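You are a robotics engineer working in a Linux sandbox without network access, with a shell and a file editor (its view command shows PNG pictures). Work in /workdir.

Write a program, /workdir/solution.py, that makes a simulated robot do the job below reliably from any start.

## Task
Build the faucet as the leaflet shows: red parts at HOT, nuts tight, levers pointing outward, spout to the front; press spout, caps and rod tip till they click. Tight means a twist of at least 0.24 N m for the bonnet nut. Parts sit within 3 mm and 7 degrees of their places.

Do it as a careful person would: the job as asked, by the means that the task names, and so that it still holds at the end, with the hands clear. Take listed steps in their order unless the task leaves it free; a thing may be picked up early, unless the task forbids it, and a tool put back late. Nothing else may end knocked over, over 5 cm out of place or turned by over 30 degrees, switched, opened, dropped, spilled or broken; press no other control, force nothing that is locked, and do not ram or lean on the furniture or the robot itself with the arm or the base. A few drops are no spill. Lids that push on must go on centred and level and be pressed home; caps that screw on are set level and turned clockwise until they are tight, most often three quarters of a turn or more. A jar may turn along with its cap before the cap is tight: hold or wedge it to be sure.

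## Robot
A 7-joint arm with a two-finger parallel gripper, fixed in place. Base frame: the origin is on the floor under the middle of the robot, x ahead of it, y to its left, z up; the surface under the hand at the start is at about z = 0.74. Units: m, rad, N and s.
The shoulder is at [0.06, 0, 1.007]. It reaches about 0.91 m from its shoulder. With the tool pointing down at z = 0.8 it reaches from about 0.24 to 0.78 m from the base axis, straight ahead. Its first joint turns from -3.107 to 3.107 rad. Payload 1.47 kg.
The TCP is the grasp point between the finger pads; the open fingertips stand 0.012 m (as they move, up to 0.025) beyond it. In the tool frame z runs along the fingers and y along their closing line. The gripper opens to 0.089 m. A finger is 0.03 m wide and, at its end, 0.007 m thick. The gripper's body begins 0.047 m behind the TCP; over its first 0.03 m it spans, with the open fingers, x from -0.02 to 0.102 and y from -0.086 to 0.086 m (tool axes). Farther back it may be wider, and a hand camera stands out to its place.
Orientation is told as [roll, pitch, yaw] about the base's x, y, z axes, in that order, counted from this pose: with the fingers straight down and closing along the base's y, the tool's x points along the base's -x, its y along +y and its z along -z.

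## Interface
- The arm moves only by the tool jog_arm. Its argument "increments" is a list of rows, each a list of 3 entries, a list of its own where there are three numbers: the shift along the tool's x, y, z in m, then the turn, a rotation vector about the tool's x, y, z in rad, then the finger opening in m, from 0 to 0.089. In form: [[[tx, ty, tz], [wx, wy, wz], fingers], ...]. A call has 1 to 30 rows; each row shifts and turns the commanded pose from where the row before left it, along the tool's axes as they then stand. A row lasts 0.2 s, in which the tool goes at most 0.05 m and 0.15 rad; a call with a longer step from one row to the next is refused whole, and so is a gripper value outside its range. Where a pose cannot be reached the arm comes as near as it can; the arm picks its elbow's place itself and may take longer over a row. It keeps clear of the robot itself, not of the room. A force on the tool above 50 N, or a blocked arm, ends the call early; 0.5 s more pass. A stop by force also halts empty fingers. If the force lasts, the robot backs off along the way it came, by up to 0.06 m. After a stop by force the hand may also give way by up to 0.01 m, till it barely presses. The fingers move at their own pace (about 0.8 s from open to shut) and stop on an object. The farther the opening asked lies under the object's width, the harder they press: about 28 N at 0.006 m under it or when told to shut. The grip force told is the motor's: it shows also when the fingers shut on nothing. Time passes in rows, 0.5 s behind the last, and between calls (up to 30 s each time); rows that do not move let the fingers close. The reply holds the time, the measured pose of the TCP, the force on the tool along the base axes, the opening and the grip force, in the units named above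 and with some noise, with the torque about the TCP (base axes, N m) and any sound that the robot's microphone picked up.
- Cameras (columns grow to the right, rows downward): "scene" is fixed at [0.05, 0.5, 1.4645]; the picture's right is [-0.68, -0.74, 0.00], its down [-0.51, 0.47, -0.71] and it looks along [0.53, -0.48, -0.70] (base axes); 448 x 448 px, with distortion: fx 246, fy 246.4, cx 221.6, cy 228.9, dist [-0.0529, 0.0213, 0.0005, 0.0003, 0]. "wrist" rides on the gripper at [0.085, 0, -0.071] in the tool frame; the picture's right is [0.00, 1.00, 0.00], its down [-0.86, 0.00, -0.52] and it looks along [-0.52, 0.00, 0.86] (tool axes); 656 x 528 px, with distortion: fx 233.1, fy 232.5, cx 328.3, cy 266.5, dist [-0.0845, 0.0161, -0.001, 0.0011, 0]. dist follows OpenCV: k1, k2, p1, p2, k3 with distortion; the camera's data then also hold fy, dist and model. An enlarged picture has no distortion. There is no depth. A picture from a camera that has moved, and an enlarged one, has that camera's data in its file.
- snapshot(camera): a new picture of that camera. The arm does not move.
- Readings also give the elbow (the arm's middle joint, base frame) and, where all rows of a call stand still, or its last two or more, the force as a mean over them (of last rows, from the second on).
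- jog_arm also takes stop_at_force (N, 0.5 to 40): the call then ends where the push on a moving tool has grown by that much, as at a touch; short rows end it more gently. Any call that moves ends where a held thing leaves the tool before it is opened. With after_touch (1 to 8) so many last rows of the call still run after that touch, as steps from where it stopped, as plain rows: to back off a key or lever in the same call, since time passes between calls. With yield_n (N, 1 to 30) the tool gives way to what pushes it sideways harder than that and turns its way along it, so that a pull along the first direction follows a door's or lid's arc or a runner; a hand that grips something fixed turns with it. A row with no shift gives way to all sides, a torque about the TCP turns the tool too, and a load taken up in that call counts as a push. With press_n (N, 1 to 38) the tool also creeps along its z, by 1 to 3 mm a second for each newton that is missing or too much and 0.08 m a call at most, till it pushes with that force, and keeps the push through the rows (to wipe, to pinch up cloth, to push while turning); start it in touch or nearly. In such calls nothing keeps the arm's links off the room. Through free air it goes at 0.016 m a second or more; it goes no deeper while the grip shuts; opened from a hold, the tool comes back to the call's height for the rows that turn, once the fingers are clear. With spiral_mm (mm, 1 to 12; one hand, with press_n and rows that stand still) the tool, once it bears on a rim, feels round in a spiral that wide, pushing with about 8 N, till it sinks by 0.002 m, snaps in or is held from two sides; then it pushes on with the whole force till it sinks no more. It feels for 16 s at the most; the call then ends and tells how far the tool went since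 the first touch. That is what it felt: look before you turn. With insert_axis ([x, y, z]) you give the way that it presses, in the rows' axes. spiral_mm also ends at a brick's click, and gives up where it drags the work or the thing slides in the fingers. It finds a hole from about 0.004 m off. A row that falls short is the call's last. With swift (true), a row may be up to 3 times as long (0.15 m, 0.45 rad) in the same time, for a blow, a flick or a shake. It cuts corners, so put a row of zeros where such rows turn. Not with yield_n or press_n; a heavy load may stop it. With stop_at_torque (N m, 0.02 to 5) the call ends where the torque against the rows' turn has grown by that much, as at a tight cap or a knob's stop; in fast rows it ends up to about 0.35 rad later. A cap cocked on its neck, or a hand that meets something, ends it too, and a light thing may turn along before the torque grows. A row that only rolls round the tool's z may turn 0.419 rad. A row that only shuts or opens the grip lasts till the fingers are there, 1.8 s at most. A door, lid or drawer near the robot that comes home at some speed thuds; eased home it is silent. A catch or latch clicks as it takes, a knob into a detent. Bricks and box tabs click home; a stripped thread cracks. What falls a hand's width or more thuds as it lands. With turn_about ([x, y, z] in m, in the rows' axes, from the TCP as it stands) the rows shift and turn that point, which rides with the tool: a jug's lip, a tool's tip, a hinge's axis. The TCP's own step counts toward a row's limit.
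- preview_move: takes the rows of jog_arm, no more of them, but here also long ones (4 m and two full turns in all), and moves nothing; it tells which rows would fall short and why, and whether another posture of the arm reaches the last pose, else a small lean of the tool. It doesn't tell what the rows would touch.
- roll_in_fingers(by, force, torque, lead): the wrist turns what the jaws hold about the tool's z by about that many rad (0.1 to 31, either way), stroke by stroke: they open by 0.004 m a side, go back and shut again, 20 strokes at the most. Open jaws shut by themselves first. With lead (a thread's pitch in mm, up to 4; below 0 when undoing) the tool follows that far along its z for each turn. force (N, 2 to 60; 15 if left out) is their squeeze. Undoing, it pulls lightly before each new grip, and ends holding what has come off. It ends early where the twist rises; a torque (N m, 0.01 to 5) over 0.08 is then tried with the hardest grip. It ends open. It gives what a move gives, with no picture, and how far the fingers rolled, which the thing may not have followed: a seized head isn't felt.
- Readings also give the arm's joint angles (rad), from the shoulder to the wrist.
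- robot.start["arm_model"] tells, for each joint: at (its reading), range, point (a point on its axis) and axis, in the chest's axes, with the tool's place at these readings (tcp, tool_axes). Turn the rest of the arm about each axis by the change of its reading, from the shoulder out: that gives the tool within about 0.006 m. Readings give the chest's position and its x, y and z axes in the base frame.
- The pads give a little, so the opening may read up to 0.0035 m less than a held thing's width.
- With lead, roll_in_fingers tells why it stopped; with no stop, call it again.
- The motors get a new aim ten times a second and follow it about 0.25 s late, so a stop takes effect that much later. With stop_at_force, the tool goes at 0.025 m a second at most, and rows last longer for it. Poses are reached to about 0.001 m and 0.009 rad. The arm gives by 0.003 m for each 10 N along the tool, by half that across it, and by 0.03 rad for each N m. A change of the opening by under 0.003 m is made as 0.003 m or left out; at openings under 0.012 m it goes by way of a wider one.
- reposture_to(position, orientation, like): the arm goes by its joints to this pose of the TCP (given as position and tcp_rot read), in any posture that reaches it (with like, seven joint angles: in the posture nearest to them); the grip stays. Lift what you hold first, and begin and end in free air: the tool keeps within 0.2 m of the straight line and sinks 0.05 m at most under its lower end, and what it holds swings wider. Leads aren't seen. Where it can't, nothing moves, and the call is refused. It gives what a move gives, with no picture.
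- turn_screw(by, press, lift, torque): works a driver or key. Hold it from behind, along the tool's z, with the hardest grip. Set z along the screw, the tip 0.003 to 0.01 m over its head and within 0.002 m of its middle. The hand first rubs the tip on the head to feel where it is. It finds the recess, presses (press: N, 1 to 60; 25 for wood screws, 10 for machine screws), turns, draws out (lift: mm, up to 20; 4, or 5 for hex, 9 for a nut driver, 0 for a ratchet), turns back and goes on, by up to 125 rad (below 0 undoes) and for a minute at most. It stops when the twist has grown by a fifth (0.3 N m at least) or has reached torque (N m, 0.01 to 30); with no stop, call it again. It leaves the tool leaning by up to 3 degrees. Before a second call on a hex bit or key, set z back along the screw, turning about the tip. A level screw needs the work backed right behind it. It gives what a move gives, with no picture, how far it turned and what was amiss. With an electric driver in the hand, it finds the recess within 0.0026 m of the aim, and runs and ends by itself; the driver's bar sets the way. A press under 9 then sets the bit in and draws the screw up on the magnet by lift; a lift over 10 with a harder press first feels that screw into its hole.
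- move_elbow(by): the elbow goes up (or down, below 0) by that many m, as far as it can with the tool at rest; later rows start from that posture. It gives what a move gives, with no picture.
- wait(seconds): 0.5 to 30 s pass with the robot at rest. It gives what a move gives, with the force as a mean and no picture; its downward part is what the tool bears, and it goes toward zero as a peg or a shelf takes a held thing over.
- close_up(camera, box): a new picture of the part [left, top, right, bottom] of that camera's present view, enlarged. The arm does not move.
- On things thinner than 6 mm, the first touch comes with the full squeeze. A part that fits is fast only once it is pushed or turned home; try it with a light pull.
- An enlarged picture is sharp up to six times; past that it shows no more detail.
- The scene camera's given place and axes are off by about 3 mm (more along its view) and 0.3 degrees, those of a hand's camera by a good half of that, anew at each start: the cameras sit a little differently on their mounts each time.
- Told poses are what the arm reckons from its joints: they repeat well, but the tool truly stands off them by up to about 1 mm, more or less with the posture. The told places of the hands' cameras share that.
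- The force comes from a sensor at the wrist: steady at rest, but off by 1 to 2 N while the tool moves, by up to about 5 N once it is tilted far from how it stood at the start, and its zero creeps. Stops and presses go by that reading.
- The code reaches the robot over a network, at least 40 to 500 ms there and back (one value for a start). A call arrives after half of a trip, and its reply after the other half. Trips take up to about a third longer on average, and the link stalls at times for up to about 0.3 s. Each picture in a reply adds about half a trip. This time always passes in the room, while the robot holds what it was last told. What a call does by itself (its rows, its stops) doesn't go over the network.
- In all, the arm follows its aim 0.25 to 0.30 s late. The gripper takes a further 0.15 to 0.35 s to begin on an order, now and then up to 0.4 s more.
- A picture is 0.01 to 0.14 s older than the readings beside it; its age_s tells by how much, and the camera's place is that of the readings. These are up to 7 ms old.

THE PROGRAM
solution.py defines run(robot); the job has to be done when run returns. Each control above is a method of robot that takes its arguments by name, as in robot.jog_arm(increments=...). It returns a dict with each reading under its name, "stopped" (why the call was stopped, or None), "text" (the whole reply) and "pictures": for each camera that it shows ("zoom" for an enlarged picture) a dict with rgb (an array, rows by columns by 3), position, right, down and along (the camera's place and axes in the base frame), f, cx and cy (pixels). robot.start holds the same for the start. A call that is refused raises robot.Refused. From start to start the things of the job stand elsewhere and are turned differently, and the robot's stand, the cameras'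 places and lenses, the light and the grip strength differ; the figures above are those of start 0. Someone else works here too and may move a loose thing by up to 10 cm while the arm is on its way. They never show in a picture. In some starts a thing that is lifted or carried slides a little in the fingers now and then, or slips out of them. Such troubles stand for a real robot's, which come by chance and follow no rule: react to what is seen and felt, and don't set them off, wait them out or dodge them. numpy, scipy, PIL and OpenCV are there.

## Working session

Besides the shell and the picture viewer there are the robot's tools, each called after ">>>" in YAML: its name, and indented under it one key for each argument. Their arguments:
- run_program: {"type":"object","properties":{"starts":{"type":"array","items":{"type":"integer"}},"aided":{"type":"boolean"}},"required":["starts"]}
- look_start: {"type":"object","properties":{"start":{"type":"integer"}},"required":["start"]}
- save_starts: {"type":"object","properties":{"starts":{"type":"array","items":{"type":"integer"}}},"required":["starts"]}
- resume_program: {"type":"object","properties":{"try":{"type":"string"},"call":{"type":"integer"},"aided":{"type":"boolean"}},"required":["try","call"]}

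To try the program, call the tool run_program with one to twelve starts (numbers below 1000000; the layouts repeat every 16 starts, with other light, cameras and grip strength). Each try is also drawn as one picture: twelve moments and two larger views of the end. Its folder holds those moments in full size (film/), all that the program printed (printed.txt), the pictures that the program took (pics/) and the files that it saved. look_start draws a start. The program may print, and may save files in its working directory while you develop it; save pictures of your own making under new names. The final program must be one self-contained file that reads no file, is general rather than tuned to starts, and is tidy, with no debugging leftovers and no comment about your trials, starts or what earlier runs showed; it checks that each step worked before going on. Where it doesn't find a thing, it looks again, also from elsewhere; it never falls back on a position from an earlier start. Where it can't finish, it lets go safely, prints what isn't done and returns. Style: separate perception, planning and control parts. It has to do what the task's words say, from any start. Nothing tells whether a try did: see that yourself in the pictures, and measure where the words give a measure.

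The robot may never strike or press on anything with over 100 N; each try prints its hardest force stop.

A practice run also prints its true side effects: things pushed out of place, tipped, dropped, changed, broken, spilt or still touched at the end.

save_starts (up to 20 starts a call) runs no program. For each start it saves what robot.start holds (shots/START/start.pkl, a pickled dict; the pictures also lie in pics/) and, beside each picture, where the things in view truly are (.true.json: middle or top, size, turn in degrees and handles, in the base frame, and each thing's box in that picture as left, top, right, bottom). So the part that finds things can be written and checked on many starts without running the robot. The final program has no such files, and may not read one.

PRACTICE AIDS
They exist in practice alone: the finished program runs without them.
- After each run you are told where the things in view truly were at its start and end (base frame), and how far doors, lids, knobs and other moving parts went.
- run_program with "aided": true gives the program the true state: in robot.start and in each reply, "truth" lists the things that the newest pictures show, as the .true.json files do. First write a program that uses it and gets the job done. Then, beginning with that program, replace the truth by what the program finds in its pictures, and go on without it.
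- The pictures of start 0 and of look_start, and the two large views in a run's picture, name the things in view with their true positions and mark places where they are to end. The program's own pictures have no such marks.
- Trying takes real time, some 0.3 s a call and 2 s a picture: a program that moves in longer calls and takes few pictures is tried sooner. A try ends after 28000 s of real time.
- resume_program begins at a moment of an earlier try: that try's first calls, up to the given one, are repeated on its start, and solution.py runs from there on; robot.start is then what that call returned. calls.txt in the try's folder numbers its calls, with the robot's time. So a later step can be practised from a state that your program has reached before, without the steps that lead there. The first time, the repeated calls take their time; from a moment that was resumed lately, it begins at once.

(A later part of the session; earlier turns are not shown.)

```bash
cd /workdir; sed -n 311,620p src/f_job.py
```

```text
        self.held = held.shifted(-Y * held([0, 0, kind.band[0] * MM])[1])
        arm.move(arm.aim.shifted(Z * 0.03), step=0.01)

    @property
    def sweep(self):
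        """How far below the TCP the part would reach if it swung between the pads."""
        return np.linalg.norm(self.held(self.kind.mesh.vertices), axis=1).max()

    def stayed_put(self):
        """Measures how the part sits in the fingers. Returns whether that is about as it was."""
        mesh, hand, before = self.kind.mesh, self.arm.pose, self.held
        view = self.bench.eye.look((hand @ before)(mesh.centre), mesh.radius + 0.008)
        held, score = fit_in_hand(view, self.kind, hand, before)
        if score < 0.33:
            raise Trouble(f"the {self.kind.name} does not show where it should be in the fingers")
        self.held, self.part.pose = held, hand @ held
        return np.linalg.norm(held.t - before.t) < 2.5 * MM and np.trace(held.R.T @ before.R) > 2.995

    def carry(self, seats, entry):
        """Carries the part to beside and above the best of the seats, from where the camera sees both.
        Returns that seat and the opening to let go with."""
        arm, obstacles = self.arm, self.bench.obstacles(self.part)
        for _ in range(5):
            plan = plan_seat(obstacles, self.kind, self.held.inverse(), seats)
            if plan is None:
                break
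            seat, hand = plan[0], plan[0] @ self.held.inverse()
            aside = -0.035 * unit((hand.R[:, 0] + hand.R[:, 1] * (self.kind.mesh is LEVER) * 0.5) * [1, 1, 0])
            hover = max(entry + 0.02, obstacles.top_along(seat.t, seat.t + aside, 0.028) - seat.t[2] + 0.01)
            goal = hand.shifted(aside + Z * hover)
            if not arm.near(goal, 0.05) or self.part.pose.t[2] < seat.t[2] + hover - 0.01:
                self.bench.go(goal, self.part, self.sweep)
                if self.kind.heavy and not self.stayed_put():
                    continue
            arrived = arm.lower(goal)
            if self.stayed_put() and arrived:
                return plan
        raise Trouble(f"the {self.kind.name} is held badly")

    def insert(self, seats, mesh, pose, slack=4 * MM):
        """Lowers the part onto or into a post, to within `slack` of a seat. Returns the opening to let go with."""
        arm, part = self.arm, self.part
        entry = pose(mesh.vertices)[:, 2].max() - seats[0].t[2]
        for nudges in (self.NUDGES[:7], self.NUDGES):
            seat, opening = self.carry(seats, entry)
            seen, score = fit_nearby(self.bench.see(mesh, pose, margin=0.004), mesh, pose)
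            seat = seat.shifted((seen(mesh.centre) - pose(mesh.centre)) * [1, 1, 0] * (score > 0.35))
            above = seat.shifted(Z * (part.pose.t[2] - seat.t[2])) @ self.held.inverse()
            arm.move(above)
            height, across = entry, upright([0, 0, 0], np.arctan2(*above.R[1::-1, 0]))
            for x, y, twist in nudges:
                if twist and not self.kind.sides:
                    continue
                hand = seat.shifted(across([x * MM, y * MM, 0])).turned(Z * twist * DEG) @ self.held.inverse()
                arm.settle(hand.shifted(Z * (height + 3 * MM)), self.held.t)
                arm.feel(hand.shifted(-Z * 2 * MM), step=2.5 * MM if height > 0.02 else 1.5 * MM)
                part.pose = arm.pose @ self.held
                height = part.pose.t[2] - seat.t[2]
                if height < slack:
                    return opening
                arm.move(arm.aim.shifted(Z * 3 * MM))
            arm.move(above, step=0.01)
            part.pose = arm.pose @ self.held
        raise Trouble(f"the {self.kind.name} does not go down")

    def let_go(self, opening):
        self.arm.set_fingers(opening)
        self.arm.move(self.arm.aim.shifted(-self.arm.aim.axis * 0.045), step=0.015)

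    def rests(self):
        """Poses in which the part can be left for a while: on or in its holder, or on a free spot of the mat."""
        kind, holder, spot = self.kind, self.free_holder(), free_spot(self.bench.obstacles(self.part))
        rests = [pose.shifted(spot) for pose in attitudes(kind, [tilt for tilt in kind.falls if tilt < 100])[::2]]
        for yaw in np.arange(0, 360, 15 if kind.sides else 360) * DEG if holder or not kind.holder else ():
            rests.append(upright(holder.pose.t if holder else spot - turn(Z * yaw) @ kind.mesh.centre * [1, 1, 0], yaw))
        return rests

    def free_holder(self):
        """A holder for this part in which no other part stands, or None."""
        others = [part.pose.t for part in self.bench.parts if part.kind.holder and part is not self.part]
        return next((holder for holder in self.bench.loose(self.kind.holder)
                     if all(np.linalg.norm(holder.pose.t - at) > 0.012 for at in others)), None)

    def put_down(self, rests):
        """Leaves the held part in the best of the rests."""
        bench, arm, holder = self.bench, self.arm, self.free_holder()
        plan = plan_seat(bench.obstacles(self.part), self.kind, self.held.inverse(), rests)
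        if plan is None:
            raise Trouble(f"there is no place to put the {self.kind.name} down")
        rests = [rest for rest in rests if abs(rest.tilt - plan[0].tilt) < 0.01]
        if holder and plan[0].tilt < 0.1:
            self.let_go(self.insert(rests, holder.kind.mesh, holder.pose))
        else:
            rest, opening = self.carry(rests, 0.0)
            self.set_down((rest @ self.held.inverse()).shifted(Z * 0.012), opening)

    def set_down(self, hand, opening):
        """Lowers the hand from a pose until it or the part touches the mat, and lets go."""
        self.arm.settle(hand)
        self.arm.feel(hand.shifted(Z * (self.bench.deck.t[2] - hand.t[2])), force=2.5)
        self.part.pose = self.bench.mat.rest(self.kind.mesh, self.arm.pose @ self.held)
        self.bench.toppled.add(self.kind)
        self.let_go(opening)

    def give_up(self):
        """Gets the part out of the hand without dropping it: at a rest, or else just as it sits in the fingers."""
        bench, arm = self.bench, self.arm
        arm.rise(0.04)
        with suppress(Trouble):
            self.stayed_put()
            self.put_down(releases(self.kind, self.rests()))
        if arm.holding:
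            hand = hand_pose(free_spot(bench.obstacles(self.part)) + Z * (self.sweep + 0.03))
            bench.go(hand, self.part, self.sweep)
            self.set_down(hand, arm.width + 12 * MM)

    def shove(self):
        """Shoves a part that the fingers cannot get around."""
        bench, arm = self.bench, self.arm
        plan = plan_shove(bench.obstacles(self.part), self.kind, self.part.pose)
        if plan is None:
            raise Trouble(f"the hand cannot get at the {self.kind.name}")
        start, end = plan
        arm.opening = 0.0
        bench.go(start.shifted(Z * 0.05))
        arm.settle(start.shifted(Z * 0.03))
        if arm.feel(start, step=3 * MM):
            arm.feel(end, step=3 * MM)
            self.part.pose = self.part.pose.shifted(0.8 * (arm.pose.t - start.t))
        bench.toppled.add(self.kind)
        arm.rise(0.05)

    def take_for(self, seats, located=False):
        """Takes the part in a grip that suits the seats, putting it down in between where that is needed."""
        bench, part = self.bench, self.part
        for _ in range(6):
            if not located and not bench.locate(part):
                raise Trouble(f"the {self.kind.name} is not where it was")
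            obstacles, located = bench.obstacles(part), False
            transfer = plan_transfer(obstacles, self.kind, part.pose, seats, bench.shunned)
            if transfer:
                return self.take(transfer)
            if self.free_holder():
                bench.locate(self.free_holder())
            transfer = plan_detour(obstacles, self.kind, part.pose, seats, self.rests(), bench.shunned)
            if transfer:
                self.take(transfer)
                self.put_down(transfer.seats)
            else:
                self.shove()
        raise Trouble(f"the {self.kind.name} does not come to lie well")


class Fitter:
    """Carries out one step of the leaflet."""

    def __init__(self, bench, step):
        self.bench, self.arm, self.step, self.kind = bench, bench.arm, step, KINDS[step.kind]
        foot = bench.deck @ FITTINGS[step.fitting][1]
        self.seats = [foot @ upright([0, 0, step.height * MM], heading * DEG) for heading in step.headings]
        stems = [(part.kind.mesh, part.pose) for part in bench.parts
                 if part.seated and part.kind.mesh in (CARTRIDGE, ROD) and np.linalg.norm(part.pose.t - foot.t) < 0.03]
        self.post = stems[0] if stems else (FITTINGS[step.fitting][0], foot)
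        self.handler, self.placed, self.askew, self.clicks = None, False, False, 0

    @property
    def part(self):
        return self.handler.part

    def nearest_seat(self):
        return max(self.seats, key=lambda seat: np.trace(seat.R.T @ self.part.pose.R))

    def clicked(self):
        return self.arm.clicks > self.clicks

    def place(self):
        """Brings a part to its seat and lets go of it there."""
        bench, arm = self.bench, self.arm
        if not self.askew:
            bench.look_for(self.kind)
            if not bench.loose(self.kind):
                raise Trouble(f"the {self.kind.name} is nowhere to be seen")
            self.handler = Handler(bench, min(bench.loose(self.kind), key=lambda part: np.linalg.norm(
                part.centre - self.seats[0].t) + part.pose.tilt))
        self.handler.take_for(self.seats, located=self.askew)
        self.clicks = arm.clicks
        opening = self.handler.insert(self.seats, *self.post, slack=0.48 * self.step.catches * MM)
        if self.step.finish in ("push", "press"):
            arm.press(12 if self.step.finish == "push" else 42, self.clicked)
        self.handler.let_go(opening)
        self.part.pose, self.placed = self.nearest_seat(), True

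    def screw(self):
        """Screws the nut down until it is tight."""
        arm, kind = self.arm, self.kind
        hand = hand_pose(self.part.pose.t + Z * (kind.band[0] * MM + fingertips(kind.width * MM)))
        arm.opening = (kind.width + 14) * MM
        self.bench.go(hand.shifted(Z * 0.045))
        arm.settle(hand.shifted(Z * 0.02))
        if not arm.feel(hand, step=3 * MM):
            raise Trouble("something is in the way at the nut")
        arm.settle(hand)
        tight = arm.screw(pitch=1.5, torque=0.35)
        self.handler.let_go(arm.opening)
        if not tight:
            raise Trouble("the nut does not come tight")

    def push(self):
        """Presses the part home with the shut fingertips."""
        arm, points = self.arm, self.kind.mesh.surface
        top = points[np.hypot(*points[:, :2].T) < 4 * MM, 2].max()
        hand = hand_pose(self.part.pose.t + Z * (top + fingertips(0)))
        self.bench.go(hand.shifted(Z * 0.04))
        arm.set_fingers(0)
        arm.settle(hand.shifted(Z * 5 * MM))
        arm.feel(hand.shifted(-Z * 4 * MM), force=3)
        arm.press(42, self.clicked)
        arm.move(hand.shifted(Z * 0.03))
        if not self.clicked():
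            raise Trouble(f"the {self.kind.name} does not click")

    def sits(self, pose, low, high):
        """Whether a pose is on the seat's axis, level and rightly turned, and between two heights over it in mm."""
        off = self.nearest_seat().inverse() @ pose
        turned = bool(self.kind.sides) and abs(off.yaw) > 6 * DEG
        return np.hypot(*off.t[:2]) < 2.5 * MM and low < off.t[2] / MM < high and off.tilt < 6.5 * DEG and not turned

    def check(self):
        """Looks whether the part is home: from where the hand is and, if in doubt, from two more sides."""
        mesh, sinks = self.kind.mesh, self.step.sinks
        home = self.nearest_seat().shifted(-Z * sinks * MM)
        self.arm.set_fingers(0.06)
        views = [self.bench.see(mesh, home)]
        for doubt in (False, True):
            views += self.bench.close_views(mesh, home) if doubt else []
            shifts = np.arange(-2, 12, 0.4)[:, None] * Z * MM
            pose = search([view.coarse(home.t, 0.4 * MM) for view in views], mesh, [home], shifts)[0][1]
            pose, score = refine(views, mesh, pose, [0.4 * MM, 0.4 * MM, 3 * MM, 0.03, 0.03, 0.05])
            if score > 0.5 and self.sits(pose, -sinks - 2.2, -sinks + 2.2):
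                self.part.pose, self.part.seated = home.turned(Z * (home.inverse() @ pose).yaw), True
                return
        raise Trouble(f"the {self.kind.name} does not sit right")

    def free_hand(self):
        if self.arm.holding:
            self.handler.give_up()
        else:
            self.arm.back_off()

    def recover(self):
        """Frees the hand after trouble, and finds out where things are now."""
        bench = self.bench
        self.free_hand()
        self.placed = self.askew = False
        if self.handler and self.handler.held:
            bench.toppled.add(self.kind)
            seat = self.nearest_seat()
            pose, score = fit_on_post(bench.close_views(self.kind.mesh, seat.shifted(Z * 0.01)), self.kind, seat)
            if score > 0.55:
                self.part.pose = pose
                self.placed = self.sits(pose, -self.step.sinks - 2, 2)
                self.askew = not self.placed
                return
        self.handler = None
        bench.take_stock()

    def run(self):
        """Does the step and checks it; after trouble it takes up the step from where things then stand."""
        self.bench.shunned = []
        for attempt in range(7):
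            try:
                if attempt:
                    self.recover()
                if not self.placed:
                    self.place()
                if self.step.finish == "screw":
                    self.screw()
                if self.step.finish in ("push", "press") and not self.clicked():
                    self.push()
                return self.check()
            except Trouble as trouble:
                print(f"{self.step}: {trouble}")
        self.free_hand()
        raise Trouble(f"{self.step} failed again and again")


def run(robot):
    """Builds the faucet, or says which steps are left undone."""
    bench, steps = Bench(robot), leaflet("left", "right")
    try:
        bench.prepare()
        steps = leaflet(*bench.valves)
        while steps:
            Fitter(bench, steps[0]).run()
            steps.pop(0)
        print("The faucet is built.")
    except Trouble as trouble:
        print(f"Stopped: {trouble}. Not done: {', '.join(map(str, steps))}.")
    with suppress(Trouble):
        bench.arm.rise(0.1)
```

```bash
cd /workdir; cp -r src /tmp/src_v6; cat dev/debug.py; cat dev/drop_test.py; cat dev/mkd.sh dev/mk3.sh; cat /tmp/ed.py; cat /tmp/p3.py; cat dev/lib.py; cat dev/brief.py
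```

```text
# ---- development only ----
import time as _time, traceback as _tb, pickle as _pk, sys as _sys
np.set_printoptions(suppress=True, linewidth=200)
_N = [0]; _T0 = _time.time(); _B = []; _TRUTH = {}
def _log(*a):
    b = _B[0] if _B else None
    print(f"[{_CALLS[0]}|{b.arm.reply['time']:.0f}]" if b else '', *a, flush=True, file=open('log.txt', 'a'))
_CALLS = [0]
def _dump(views, mesh, pose, tag):
    ims = []
    for v in views:
        im = v.rgb[..., ::-1].copy()
        for p in v.outline(mesh, pose, 220)[1]: cv2.circle(im, tuple(int(round(c * 16)) for c in p), 14, (255, 0, 255), -1, cv2.LINE_AA, 4)
        ims.append(cv2.resize(im, (492, 396), interpolation=cv2.INTER_AREA))
    _N[0] += 1; cv2.imwrite(f'o{_N[0]:03d}_{tag}.jpg', np.hstack(ims))
def _name(mesh):
    return next((k.lower() for k, v in globals().items() if v is mesh and k.isupper()), 'mesh')
def _true(mesh, pose):
    c = pose(mesh.centre); key = {'bell': 'bell', 'cap': 'cap', 'tip': 'tip', 'rod': 'lift rod'}.get(_name(mesh), _name(mesh))
    T = [t for t in _TRUTH.get('now', []) if key in t['name']]
    if not T: return ''
    t = min(T, key=lambda t: np.linalg.norm(c - t['centre']))
    return f"err {((c - t['centre']) / MM).round(1)} tilt {t.get('tilt')} yaw {t.get('yaw')}"
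_refine = refine
def refine(views, mesh, pose, *a, **k):
    p, s = _refine(views, mesh, pose, *a, **k)
    who = _sys._getframe(1).f_code.co_name
    if who in ('take', 'check', 'sight'):
        R = _B[0].arm.pose.R
        _log(f"  {who} {_name(mesh)} s={s:.2f} d(tool)={((p(mesh.centre) - pose(mesh.centre)) @ R / MM).round(1)} r={(turn_vector(p.R @ pose.R.T) @ R / DEG).round(1)}", _true(mesh, p))
        _dump(views, mesh, p, f'{who}_{_name(mesh)}')
    return p, s
_fit_resting = fit_loose
def fit_loose(views, kind, guess, mat, *a, **k):
    p, s = _fit_resting(views, kind, guess, mat, *a, **k)
    _log(f"  locate {kind.name} s={s:.2f} at {(p.t / MM).round(1)} moved {((p(kind.mesh.centre) - guess(kind.mesh.centre)) / MM).round(1)} tilt {p.tilt / DEG:.1f} yaw {p.yaw / DEG:.0f}", _true(kind.mesh, p))
    _dump(views, kind.mesh, p, 'locate_' + _name(kind.mesh))
    _pk.dump(dict(views=[(v.rgb, v.f, v.centre, v.camera.t, v.camera.R) for v in views], guess=(guess.t, guess.R), pose=(p.t, p.R), kind=kind.name, mat=(mat.frame.t, mat.frame.R, mat.half, mat.tint, mat.table_tint), truth=_TRUTH.get('now')), open(f'o{_N[0]:03d}_locate.pkl', 'wb')) if kind.mesh in (SPOUT, BELL, ROD) or s < 0.55 else None
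    return p, s
_plan_transfer = plan_transfer
def plan_transfer(o, kind, pose, seats, *a, **k):
    t = _time.time(); r = _plan_transfer(o, kind, pose, seats, *a, **k)
    if 'limit' in k: return r
    if r:
        h = pose @ r.grip; lean, roll = lean_of(h), roll_of(h)
        _log(f"  plan cost {r.cost:.2f} grip-lean {np.arccos(min(1,-r.grip.axis[2])) / DEG:.0f} lean {np.linalg.norm(lean) / DEG:.0f} roll {roll:.2f} at {(r.grip.inverse().t / MM).round(1)} open {r.opening / MM:.0f} ({_time.time() - t:.1f}s)")
    else: _log('  no plan', f'({_time.time() - t:.1f}s)')
    return r
def _wrap(cls, name, after):
    old = getattr(cls, name)
    def f(self, *a, **k):
        r = old(self, *a, **k); after(self, r, *a, **k); return r
    setattr(cls, name, f)
_note = Arm.note
def _note2(self, reply, aim=None):
    if reply.get('heard'): _log('    heard', reply['heard'], 'F', reply['contact_force'])
    if reply.get('stopped') and 'changed by as much' not in reply['stopped']: _log('    stopped:', reply['stopped'])
    _note(self, reply, aim)
Arm.note = _note2
def _felt(s, r, goal, *a, **k):
    if not r: _log(f'    touch {((s.pose.t - goal.t) / MM).round(1)} F {s.force.round(1)}')
_wrap(Arm, 'feel', _felt)
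_wrap(Arm, 'grip', lambda s, r, w: _log(f'    grip {s.width / MM:.1f} of {w / MM:.1f} F {s.force.round(1)} {s.reply["finger_force"]}N'))
_wrap(Arm, 'press', lambda s, r, f, *a, **k: _log(f'    pressed {f} rest F {s.force.round(1)} z {s.pose.t[2]:.4f}'))
_wrap(Arm, 'unwind', lambda s, r: _log('    unwound', np.round(s.reply['joint angles'], 2)))
_wrap(Handler, 'shove', lambda s, r: _log('    SHOVED'))
_wrap(Handler, 'set_down', lambda s, r, h, o: _log(f'    SET DOWN tilt {s.part.pose.tilt / DEG:.0f} lean {np.linalg.norm(lean_of(h)) / DEG:.0f}'))
_wrap(Arm, 'screw', lambda s, r, *a, **k: _log(f'    screw {r} z {s.pose.t[2]:.4f}'))
def _spotted(s, r, views, spots, kinds, *a, **k):
    _log('spot', [(p.kind.name, round(float(p.score), 2), (s.deck.inverse()(p.centre)[:2] / MM).round().astype(int).tolist()) for p in s.parts if p.kind in kinds and not p.seated], 'missing', [k.name for k in kinds if s.missing(k)])
    _N[0] += 1
    _pk.dump(dict(views=[(v.rgb, v.f, v.centre, v.camera.t, v.camera.R, 0, 0) for v in views], deck=(s.deck.t, s.deck.R), mat=(s.mat.frame.t, s.mat.frame.R, s.mat.half, s.mat.tint, s.mat.table_tint), truth=_TRUTH.get('now')), open(f'o{_N[0]:03d}_survey.pkl', 'wb'))
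_wrap(Bench, 'spot', _spotted)
_fit = Fitter.run
def _fit2(self):
    _log(f'STEP {self.step} real {_time.time() - _T0:.0f}s')
    return _fit(self)
Fitter.run = _fit2
_tinit = Trouble.__init__
def _tinit2(self, *a):
    _log('TROUBLE', *a, 'at', _B[0].arm.pose.t.round(3), 'in', [f.name for f in _tb.extract_stack()[-6:-1]]); _tinit(self, *a)
Trouble.__init__ = _tinit2
_fit_in_hand = fit_in_hand
def fit_in_hand(view, kind, hand, held):
    h, s = _fit_in_hand(view, kind, hand, held); mesh = kind.mesh
    _log(f"  in_hand {_name(mesh)} s={s:.2f} d(tool)={((h(mesh.centre) - held(mesh.centre)) / MM).round(1)} r={(turn_vector(h.R @ held.R.T) / DEG).round(1)}", _true(mesh, hand @ h))
    _dump([view], mesh, hand @ h, 'in_hand_' + _name(mesh))
    if s < 0.55 or np.linalg.norm(h.t - held.t) > 2 * MM: _pk.dump(dict(view=(view.rgb, view.f, view.centre, view.camera.t, view.camera.R), hand=(hand.t, hand.R), held=(held.t, held.R), mesh=_name(mesh), width=_B[0].arm.width, truth=_TRUTH.get('now')), open(f'o{_N[0]:03d}_hand.pkl', 'wb'))
    return h, s
_fit_nearby = fit_nearby
def fit_nearby(view, mesh, pose):
    p, s = _fit_nearby(view, mesh, pose); who = _sys._getframe(1).f_code.co_name
    _log(f"  {who} {_name(mesh)} s={s:.2f} d(tool)={((p(mesh.centre) - pose(mesh.centre)) @ _B[0].arm.pose.R / MM).round(1)}", _true(mesh, p) if who == 'take' else '')
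    _dump([view], mesh, p, who + '_' + _name(mesh)); return p, s
_fit_on_post = fit_on_post
def fit_on_post(views, kind, seat):
    p, s = _fit_on_post(views, kind, seat); off = seat.inverse() @ p
    _log(f"  on_post {kind.name} s={s:.2f} off {(off.t / MM).round(1)} tilt {off.tilt / DEG:.0f}", _true(kind.mesh, p))
    _dump(views, kind.mesh, p, 'on_post'); return p, s
_init = Bench.__init__
def _init2(self, robot, *a):
    _init(self, robot, *a); _B[:] = [self]
Bench.__init__ = _init2
class _Robot:
    def __init__(self, robot): self._r = robot
    def __getattr__(self, name):
        f = getattr(self._r, name)
        if not callable(f) or isinstance(f, type): return f
        def g(**k):
            _CALLS[0] += 1; r = f(**k)
            if isinstance(r, dict) and r.get('truth'): _TRUTH['now'] = r['truth']['things'] if isinstance(r['truth'], dict) else r['truth']
            return r
        return g
_run = run
def run(robot):
    try: _run(_Robot(robot))
    except SystemExit: pass
    import resource; _log(f'END real {_time.time() - _T0:.0f}s cpu {_time.process_time():.0f}s {resource.getrusage(0).ru_maxrss // 1024}MB')


_go0 = Bench.go; _DROP = {}
def _go1(self, goal, part=None, sweep=0.0):
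    if not _DROP:
        import os, re
        n = int(re.findall(r'start(\d+)', os.getcwd())[-1]) if 'start' in os.getcwd() else int(abs(self.robot.start['position'][0]) * 1e5)
        rng = _DROP['rng'] = np.random.default_rng(n)
        _DROP['kinds'] = [str(rng.choice(g)) for g in (['ring', 'red cartridge', 'blue cartridge', 'red cartridge'], ['nut', 'bell', 'bell'], ['lever', 'red cap', 'blue cap'], ['rod', 'tip', 'spout'])]
        _log('WILL DROP', n, _DROP['kinds'])
    if part and part.kind.name in _DROP['kinds']:
        _DROP['kinds'].remove(part.kind.name); arm = self.arm
        way = plan_way(self.obstacles(part), arm.aim, goal, arm.opening, sweep); u = _DROP['rng'].uniform(0, .7)
        arm.move(way[0], way[0].shifted(u * (way[1].t - way[0].t)), step=.025)
        arm.set_fingers(arm.width + 0.012); arm.set_fingers(0)
        raise Dropped("test drop")
    return _go0(self, goal, part, sweep)
Bench.go = _go1
cd /workdir; cat src/[a-y]*.py > solution.py; cat >> solution.py; cat dev/debug.py >> solution.py; python3 -m pyflakes solution.py 2>/dev/null | grep -v redefinition; python3 -c "import runpy; runpy.run_path('solution.py')"
cd /workdir; cat src/[a-y]*.py > solution.py; cat >> solution.py
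def sub(fn,a,b,n=1):
    fn='/workdir/'+fn; s=open(fn).read(); assert s.count(a)==n,(fn,a,s.count(a)); open(fn,'w').write(s.replace(a,b))
G='src/a_geometry.py'; M='src/a_models.py'; V='src/b_vision.py'; P='src/c_perception.py'; S='src/c_search.py'; L='src/d_planning.py'; C='src/e_control.py'; J='src/f_job.py'; D='dev/debug.py'
exec(open('/workdir/dev/lib.py').read())
class B: pass
def plan(kind,pose,mat,peg,extra=()):
    deck=mat.deck; steps=leaflet('left','right'); step=next(s for s in steps if s.kind==kind.name)
    fx=[(me,deck@p) for me,p in FITTINGS.values()]
    seated=[(KINDS[s.kind].mesh,deck@FITTINGS[s.fitting][1]@upright([0,0,s.height*MM],s.headings[0]*DEG)) for s in steps[:steps.index(step)]]
    nearest = deck @ Pose([0.118, 0, -MAT_THICKNESS]); boards=[nearest @ Pose([0, aside, 0]) for aside in (-0.12, 0.12)]
    o=Obstacles(mat,deck,boards,fx+seated+[(PEG.mesh,peg)]+list(extra))
    seats=[deck@FITTINGS[step.fitting][1]@upright([0,0,step.height*MM],h*DEG) for h in step.headings]
    H=Handler.__new__(Handler); H.kind=kind; H.part=None; H.bench=B(); H.bench.obstacles=lambda p:o
    holder=Part(PEG,peg); H.free_holder=lambda:holder
    out=[]
    for _ in range(4):
        t0=time.time(); t=plan_transfer(o,kind,pose,seats); direct=t is not None
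        if not t: t=plan_detour(o,kind,pose,seats,H.rests(),())
        if not t: out.append(f'NONE shove={bool(plan_shove(o,kind,pose))} {time.time()-t0:.0f}s'); break
        seat,_=plan_seat(o,kind,t.grip,t.seats); L=lambda p:round(np.linalg.norm(lean_of(p@t.grip))/DEG)
        out.append(f"{'SEAT' if direct else 'rest%d+%d'%(seat.tilt/DEG,round((bottom(kind,seat)-deck.t[2])/MM))} c={t.cost:.1f} {(t.grip.inverse().t/MM).round().astype(int)} lean {L(pose)}>{L(seat)} {time.time()-t0:.0f}s")
        if direct: break
        pose=mat.rest(kind.mesh,seat); pose=upright(pose.t,pose.yaw) if pose.tilt<.1 else pose
    return out
def scene(run):
    mat=firstmat(run); best_=None
    for f in sorted(glob.glob(run+'/o*_locate.pkl')):
        d=pickle.load(open(f,'rb'))
        if d['kind']=='spout':
            p=Pose(*d['pose']); T=[t for t in d['truth'] or [] if 'spout' in t['name']]
            if T and np.linalg.norm(p(SPOUT.centre)-T[0]['centre'])<.01: return mat,p
    return mat,None
if __name__=='__main__':
  for run in ['030_start5','030_start6','030_start7','030_start9','030_start12','031_start22','031_start28','031_start16','031_start20','031_start27','031_start29','031_start30'][int(sys.argv[1])::2]:
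    mat,p=scene('/workdir/runs/'+run); s=int(run.split('start')[1])
    T=[t for t in truth(s) if 'peg' in t['name'] or 'stand' in t['name']]
    peg=mat.deck@Pose([-.08,-.34,0]) if p.tilt>.5 else upright([*p.t[:2],mat.deck.t[2]])
    print(run,bool(T),round(p.tilt/DEG),(mat.deck.inverse()(peg.t)/MM).round(),' | '.join(plan(KINDS['spout'],p,mat,peg)),flush=True)
import glob,pickle,json,sys,os,time
for _f in sorted(glob.glob('/workdir/src/[a-y]*.py')): exec(compile(open(_f).read(),_f,'exec'))
np.set_printoptions(suppress=True,linewidth=160)
def pngpic(fn):
    z=json.load(open(fn[:-4]+'.json')); z['rgb']=cv2.imread(fn)[...,::-1].copy(); return z
def truth(s):
    T={}
    for c in ('scene','wrist'):
        for t in json.load(open(f'/workdir/shots/{s%16}/pics/000_{c}.true.json'))['things']: T[(t['name'],tuple(t['centre']))]=t
    return list(T.values())
def overlay(v,items,s=1.0,gamma=0.75,n=400):
    im=(255*(v.rgb[...,::-1]/255.)**gamma).astype(np.uint8).copy()
    im=cv2.resize(im,None,fx=s,fy=s,interpolation=cv2.INTER_AREA)
    for mesh,pose in items:
        _,px,_=v.outline(mesh,pose,n)
        for p in px: cv2.circle(im,tuple(int(round(c*16)) for c in (p+.5)*s-.5),10,(255,0,255),-1,cv2.LINE_AA,4)
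    return im
def sheet(ims,cols,fn='/tmp/a.png'):
    h=max(i.shape[0] for i in ims); w=max(i.shape[1] for i in ims)
    W=np.zeros((h*((len(ims)+cols-1)//cols),w*cols,3),np.uint8)
    for k,i in enumerate(ims): W[k//cols*h:k//cols*h+i.shape[0],k%cols*w:k%cols*w+i.shape[1]]=i
    cv2.imwrite(fn,W)
def truedeck(s):
    T=truth(s); c=[np.array(t['centre']) for t in T if 'cartridge' in t['name']]
    yaw=[t['yaw'] for t in T if 'cartridge' in t['name']][0]+90
    return upright(np.r_[((c[0]+c[1])/2)[:2],.749],yaw*DEG)@Pose([-.05,0,0])
def loadsurvey(fn):
    d=pickle.load(open(fn,'rb'))
    vs=[View(rgb,f,c,Pose(t,R)) for rgb,f,c,t,R,ht,hR in d['views']]
    return vs,Pose(*d['deck']),Mat(Pose(*d['mat'][:2]),*d['mat'][2:])
def firstmat(run):
    f=sorted(glob.glob(run+'/o*_survey.pkl'))[0]; vs,deck,mat=loadsurvey(f)
    mat.deck=deck; mat.bare_deck=max(vs,key=lambda v:v.shows(deck(SLAB.surface)).sum()); return mat
def mkview(x): return View(x[0],x[1],x[2],Pose(*x[3:5]))
"""Summarises the logs of a run: only what is out of the ordinary."""
import sys,re,glob
for d in sorted(glob.glob(f'/workdir/runs/{sys.argv[1]}_start*'),key=lambda d:int(d.split('start')[1])):
    if len(sys.argv)>2 and d.split('start')[1] not in sys.argv[2:]: continue
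    try: L=open(d+'/log.txt').read().splitlines()
    except FileNotFoundError: continue
    print('==',d.split('/')[-1],L[-1][:40]); step='';touches=0
    for l in L:
        m=re.search(r' s=([\d.]+)',l); sc=float(m.group(1)) if m else 1
        dt=re.search(r'd\(tool\)=\[([^\]]*)\]',l); dt=max(abs(float(x)) for x in dt.group(1).split()) if dt else 0
        r=re.search(r' r=\[([^\]]*)\]',l); r=max(abs(float(x)) for x in r.group(1).split()) if r else 0
        if 'STEP' in l:
            if touches>3: print('   touches',touches,step)
            step=l.split('STEP ')[1].split(' real')[0]; touches=0
        touches+='touch' in l
        gl=re.search(r'grip-lean (\d+)',l)
        if ('TROUBLE' in l or 'stopped' in l and 'twist' not in l or 'thud' in l or 'no plan' in l or 'on_post' in l or sc<0.5 and 'bell' not in l or sc<0.44 or dt>2.0 or r>3
            or gl and int(gl.group(1))>30): print('  ',step[:14].ljust(14),re.sub(r'\s+',' ',l)[:150])
```

```bash
cd /workdir; ls runs | tail -20; ls runs/035_start33 | head -20; ls runs/035_start33 | wc -l; cat runs/035_start33/printed.txt | tail -30; cat runs/035_start35/printed.txt | tail -30
```

```text
031_start30
032_start22
032_start28
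033_start28
034_start17
034_start18
034_start19
034_start21
034_start22
034_start23
034_start25
034_start28
035_start32
035_start33
035_start34
035_start35
035_start36
035_start40
035_start42
035_start47
calls.txt
film
film.png
log.txt
o001_survey.pkl
o002_locate.pkl
o002_locate_spout.jpg
o003_locate.pkl
o003_locate_bell.jpg
o004_locate.pkl
o004_locate_bell.jpg
o005_locate_ring.jpg
o006_take_ring.jpg
o007_in_hand_ring.jpg
o008_insert_valve.jpg
o009_check_ring.jpg
o010_locate_ring.jpg
o011_take_ring.jpg
o012_survey.pkl
o013_locate.pkl
325
ring (stub): the ring has moved
ring (right): the ring does not sit right
red cartridge (left): test drop
red cartridge (left): the red cartridge does not come to lie well
bell (left): test drop
bell (right): the bell is not where it was
bell (right): the bell has moved
bell (right): the bell is not where it was
bell (right): the bell is not where it was
bell (right): the bell is not where it was
bell (right): the bell is not where it was
bell (right): the bell is not where it was
Stopped: bell (right) failed again and again. Not done: bell (right), lever (left), lever (right), red cap (left), blue cap (right), rod (guide), tip (guide), spout (stub).
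ring (left): test drop
nut (right): the nut has moved
bell (left): test drop
bell (right): the bell has moved
lever (left): the part left the fingers
blue cap (right): test drop
tip (guide): test drop
tip (guide): the robot refused a move (it found no way there; nothing moved)
tip (guide): the tip is not where it was
tip (guide): the tip is not where it was
tip (guide): the tip is nowhere to be seen
tip (guide): the tip is nowhere to be seen
tip (guide): the tip is nowhere to be seen
Stopped: tip (guide) failed again and again. Not done: tip (guide), spout (stub).
```

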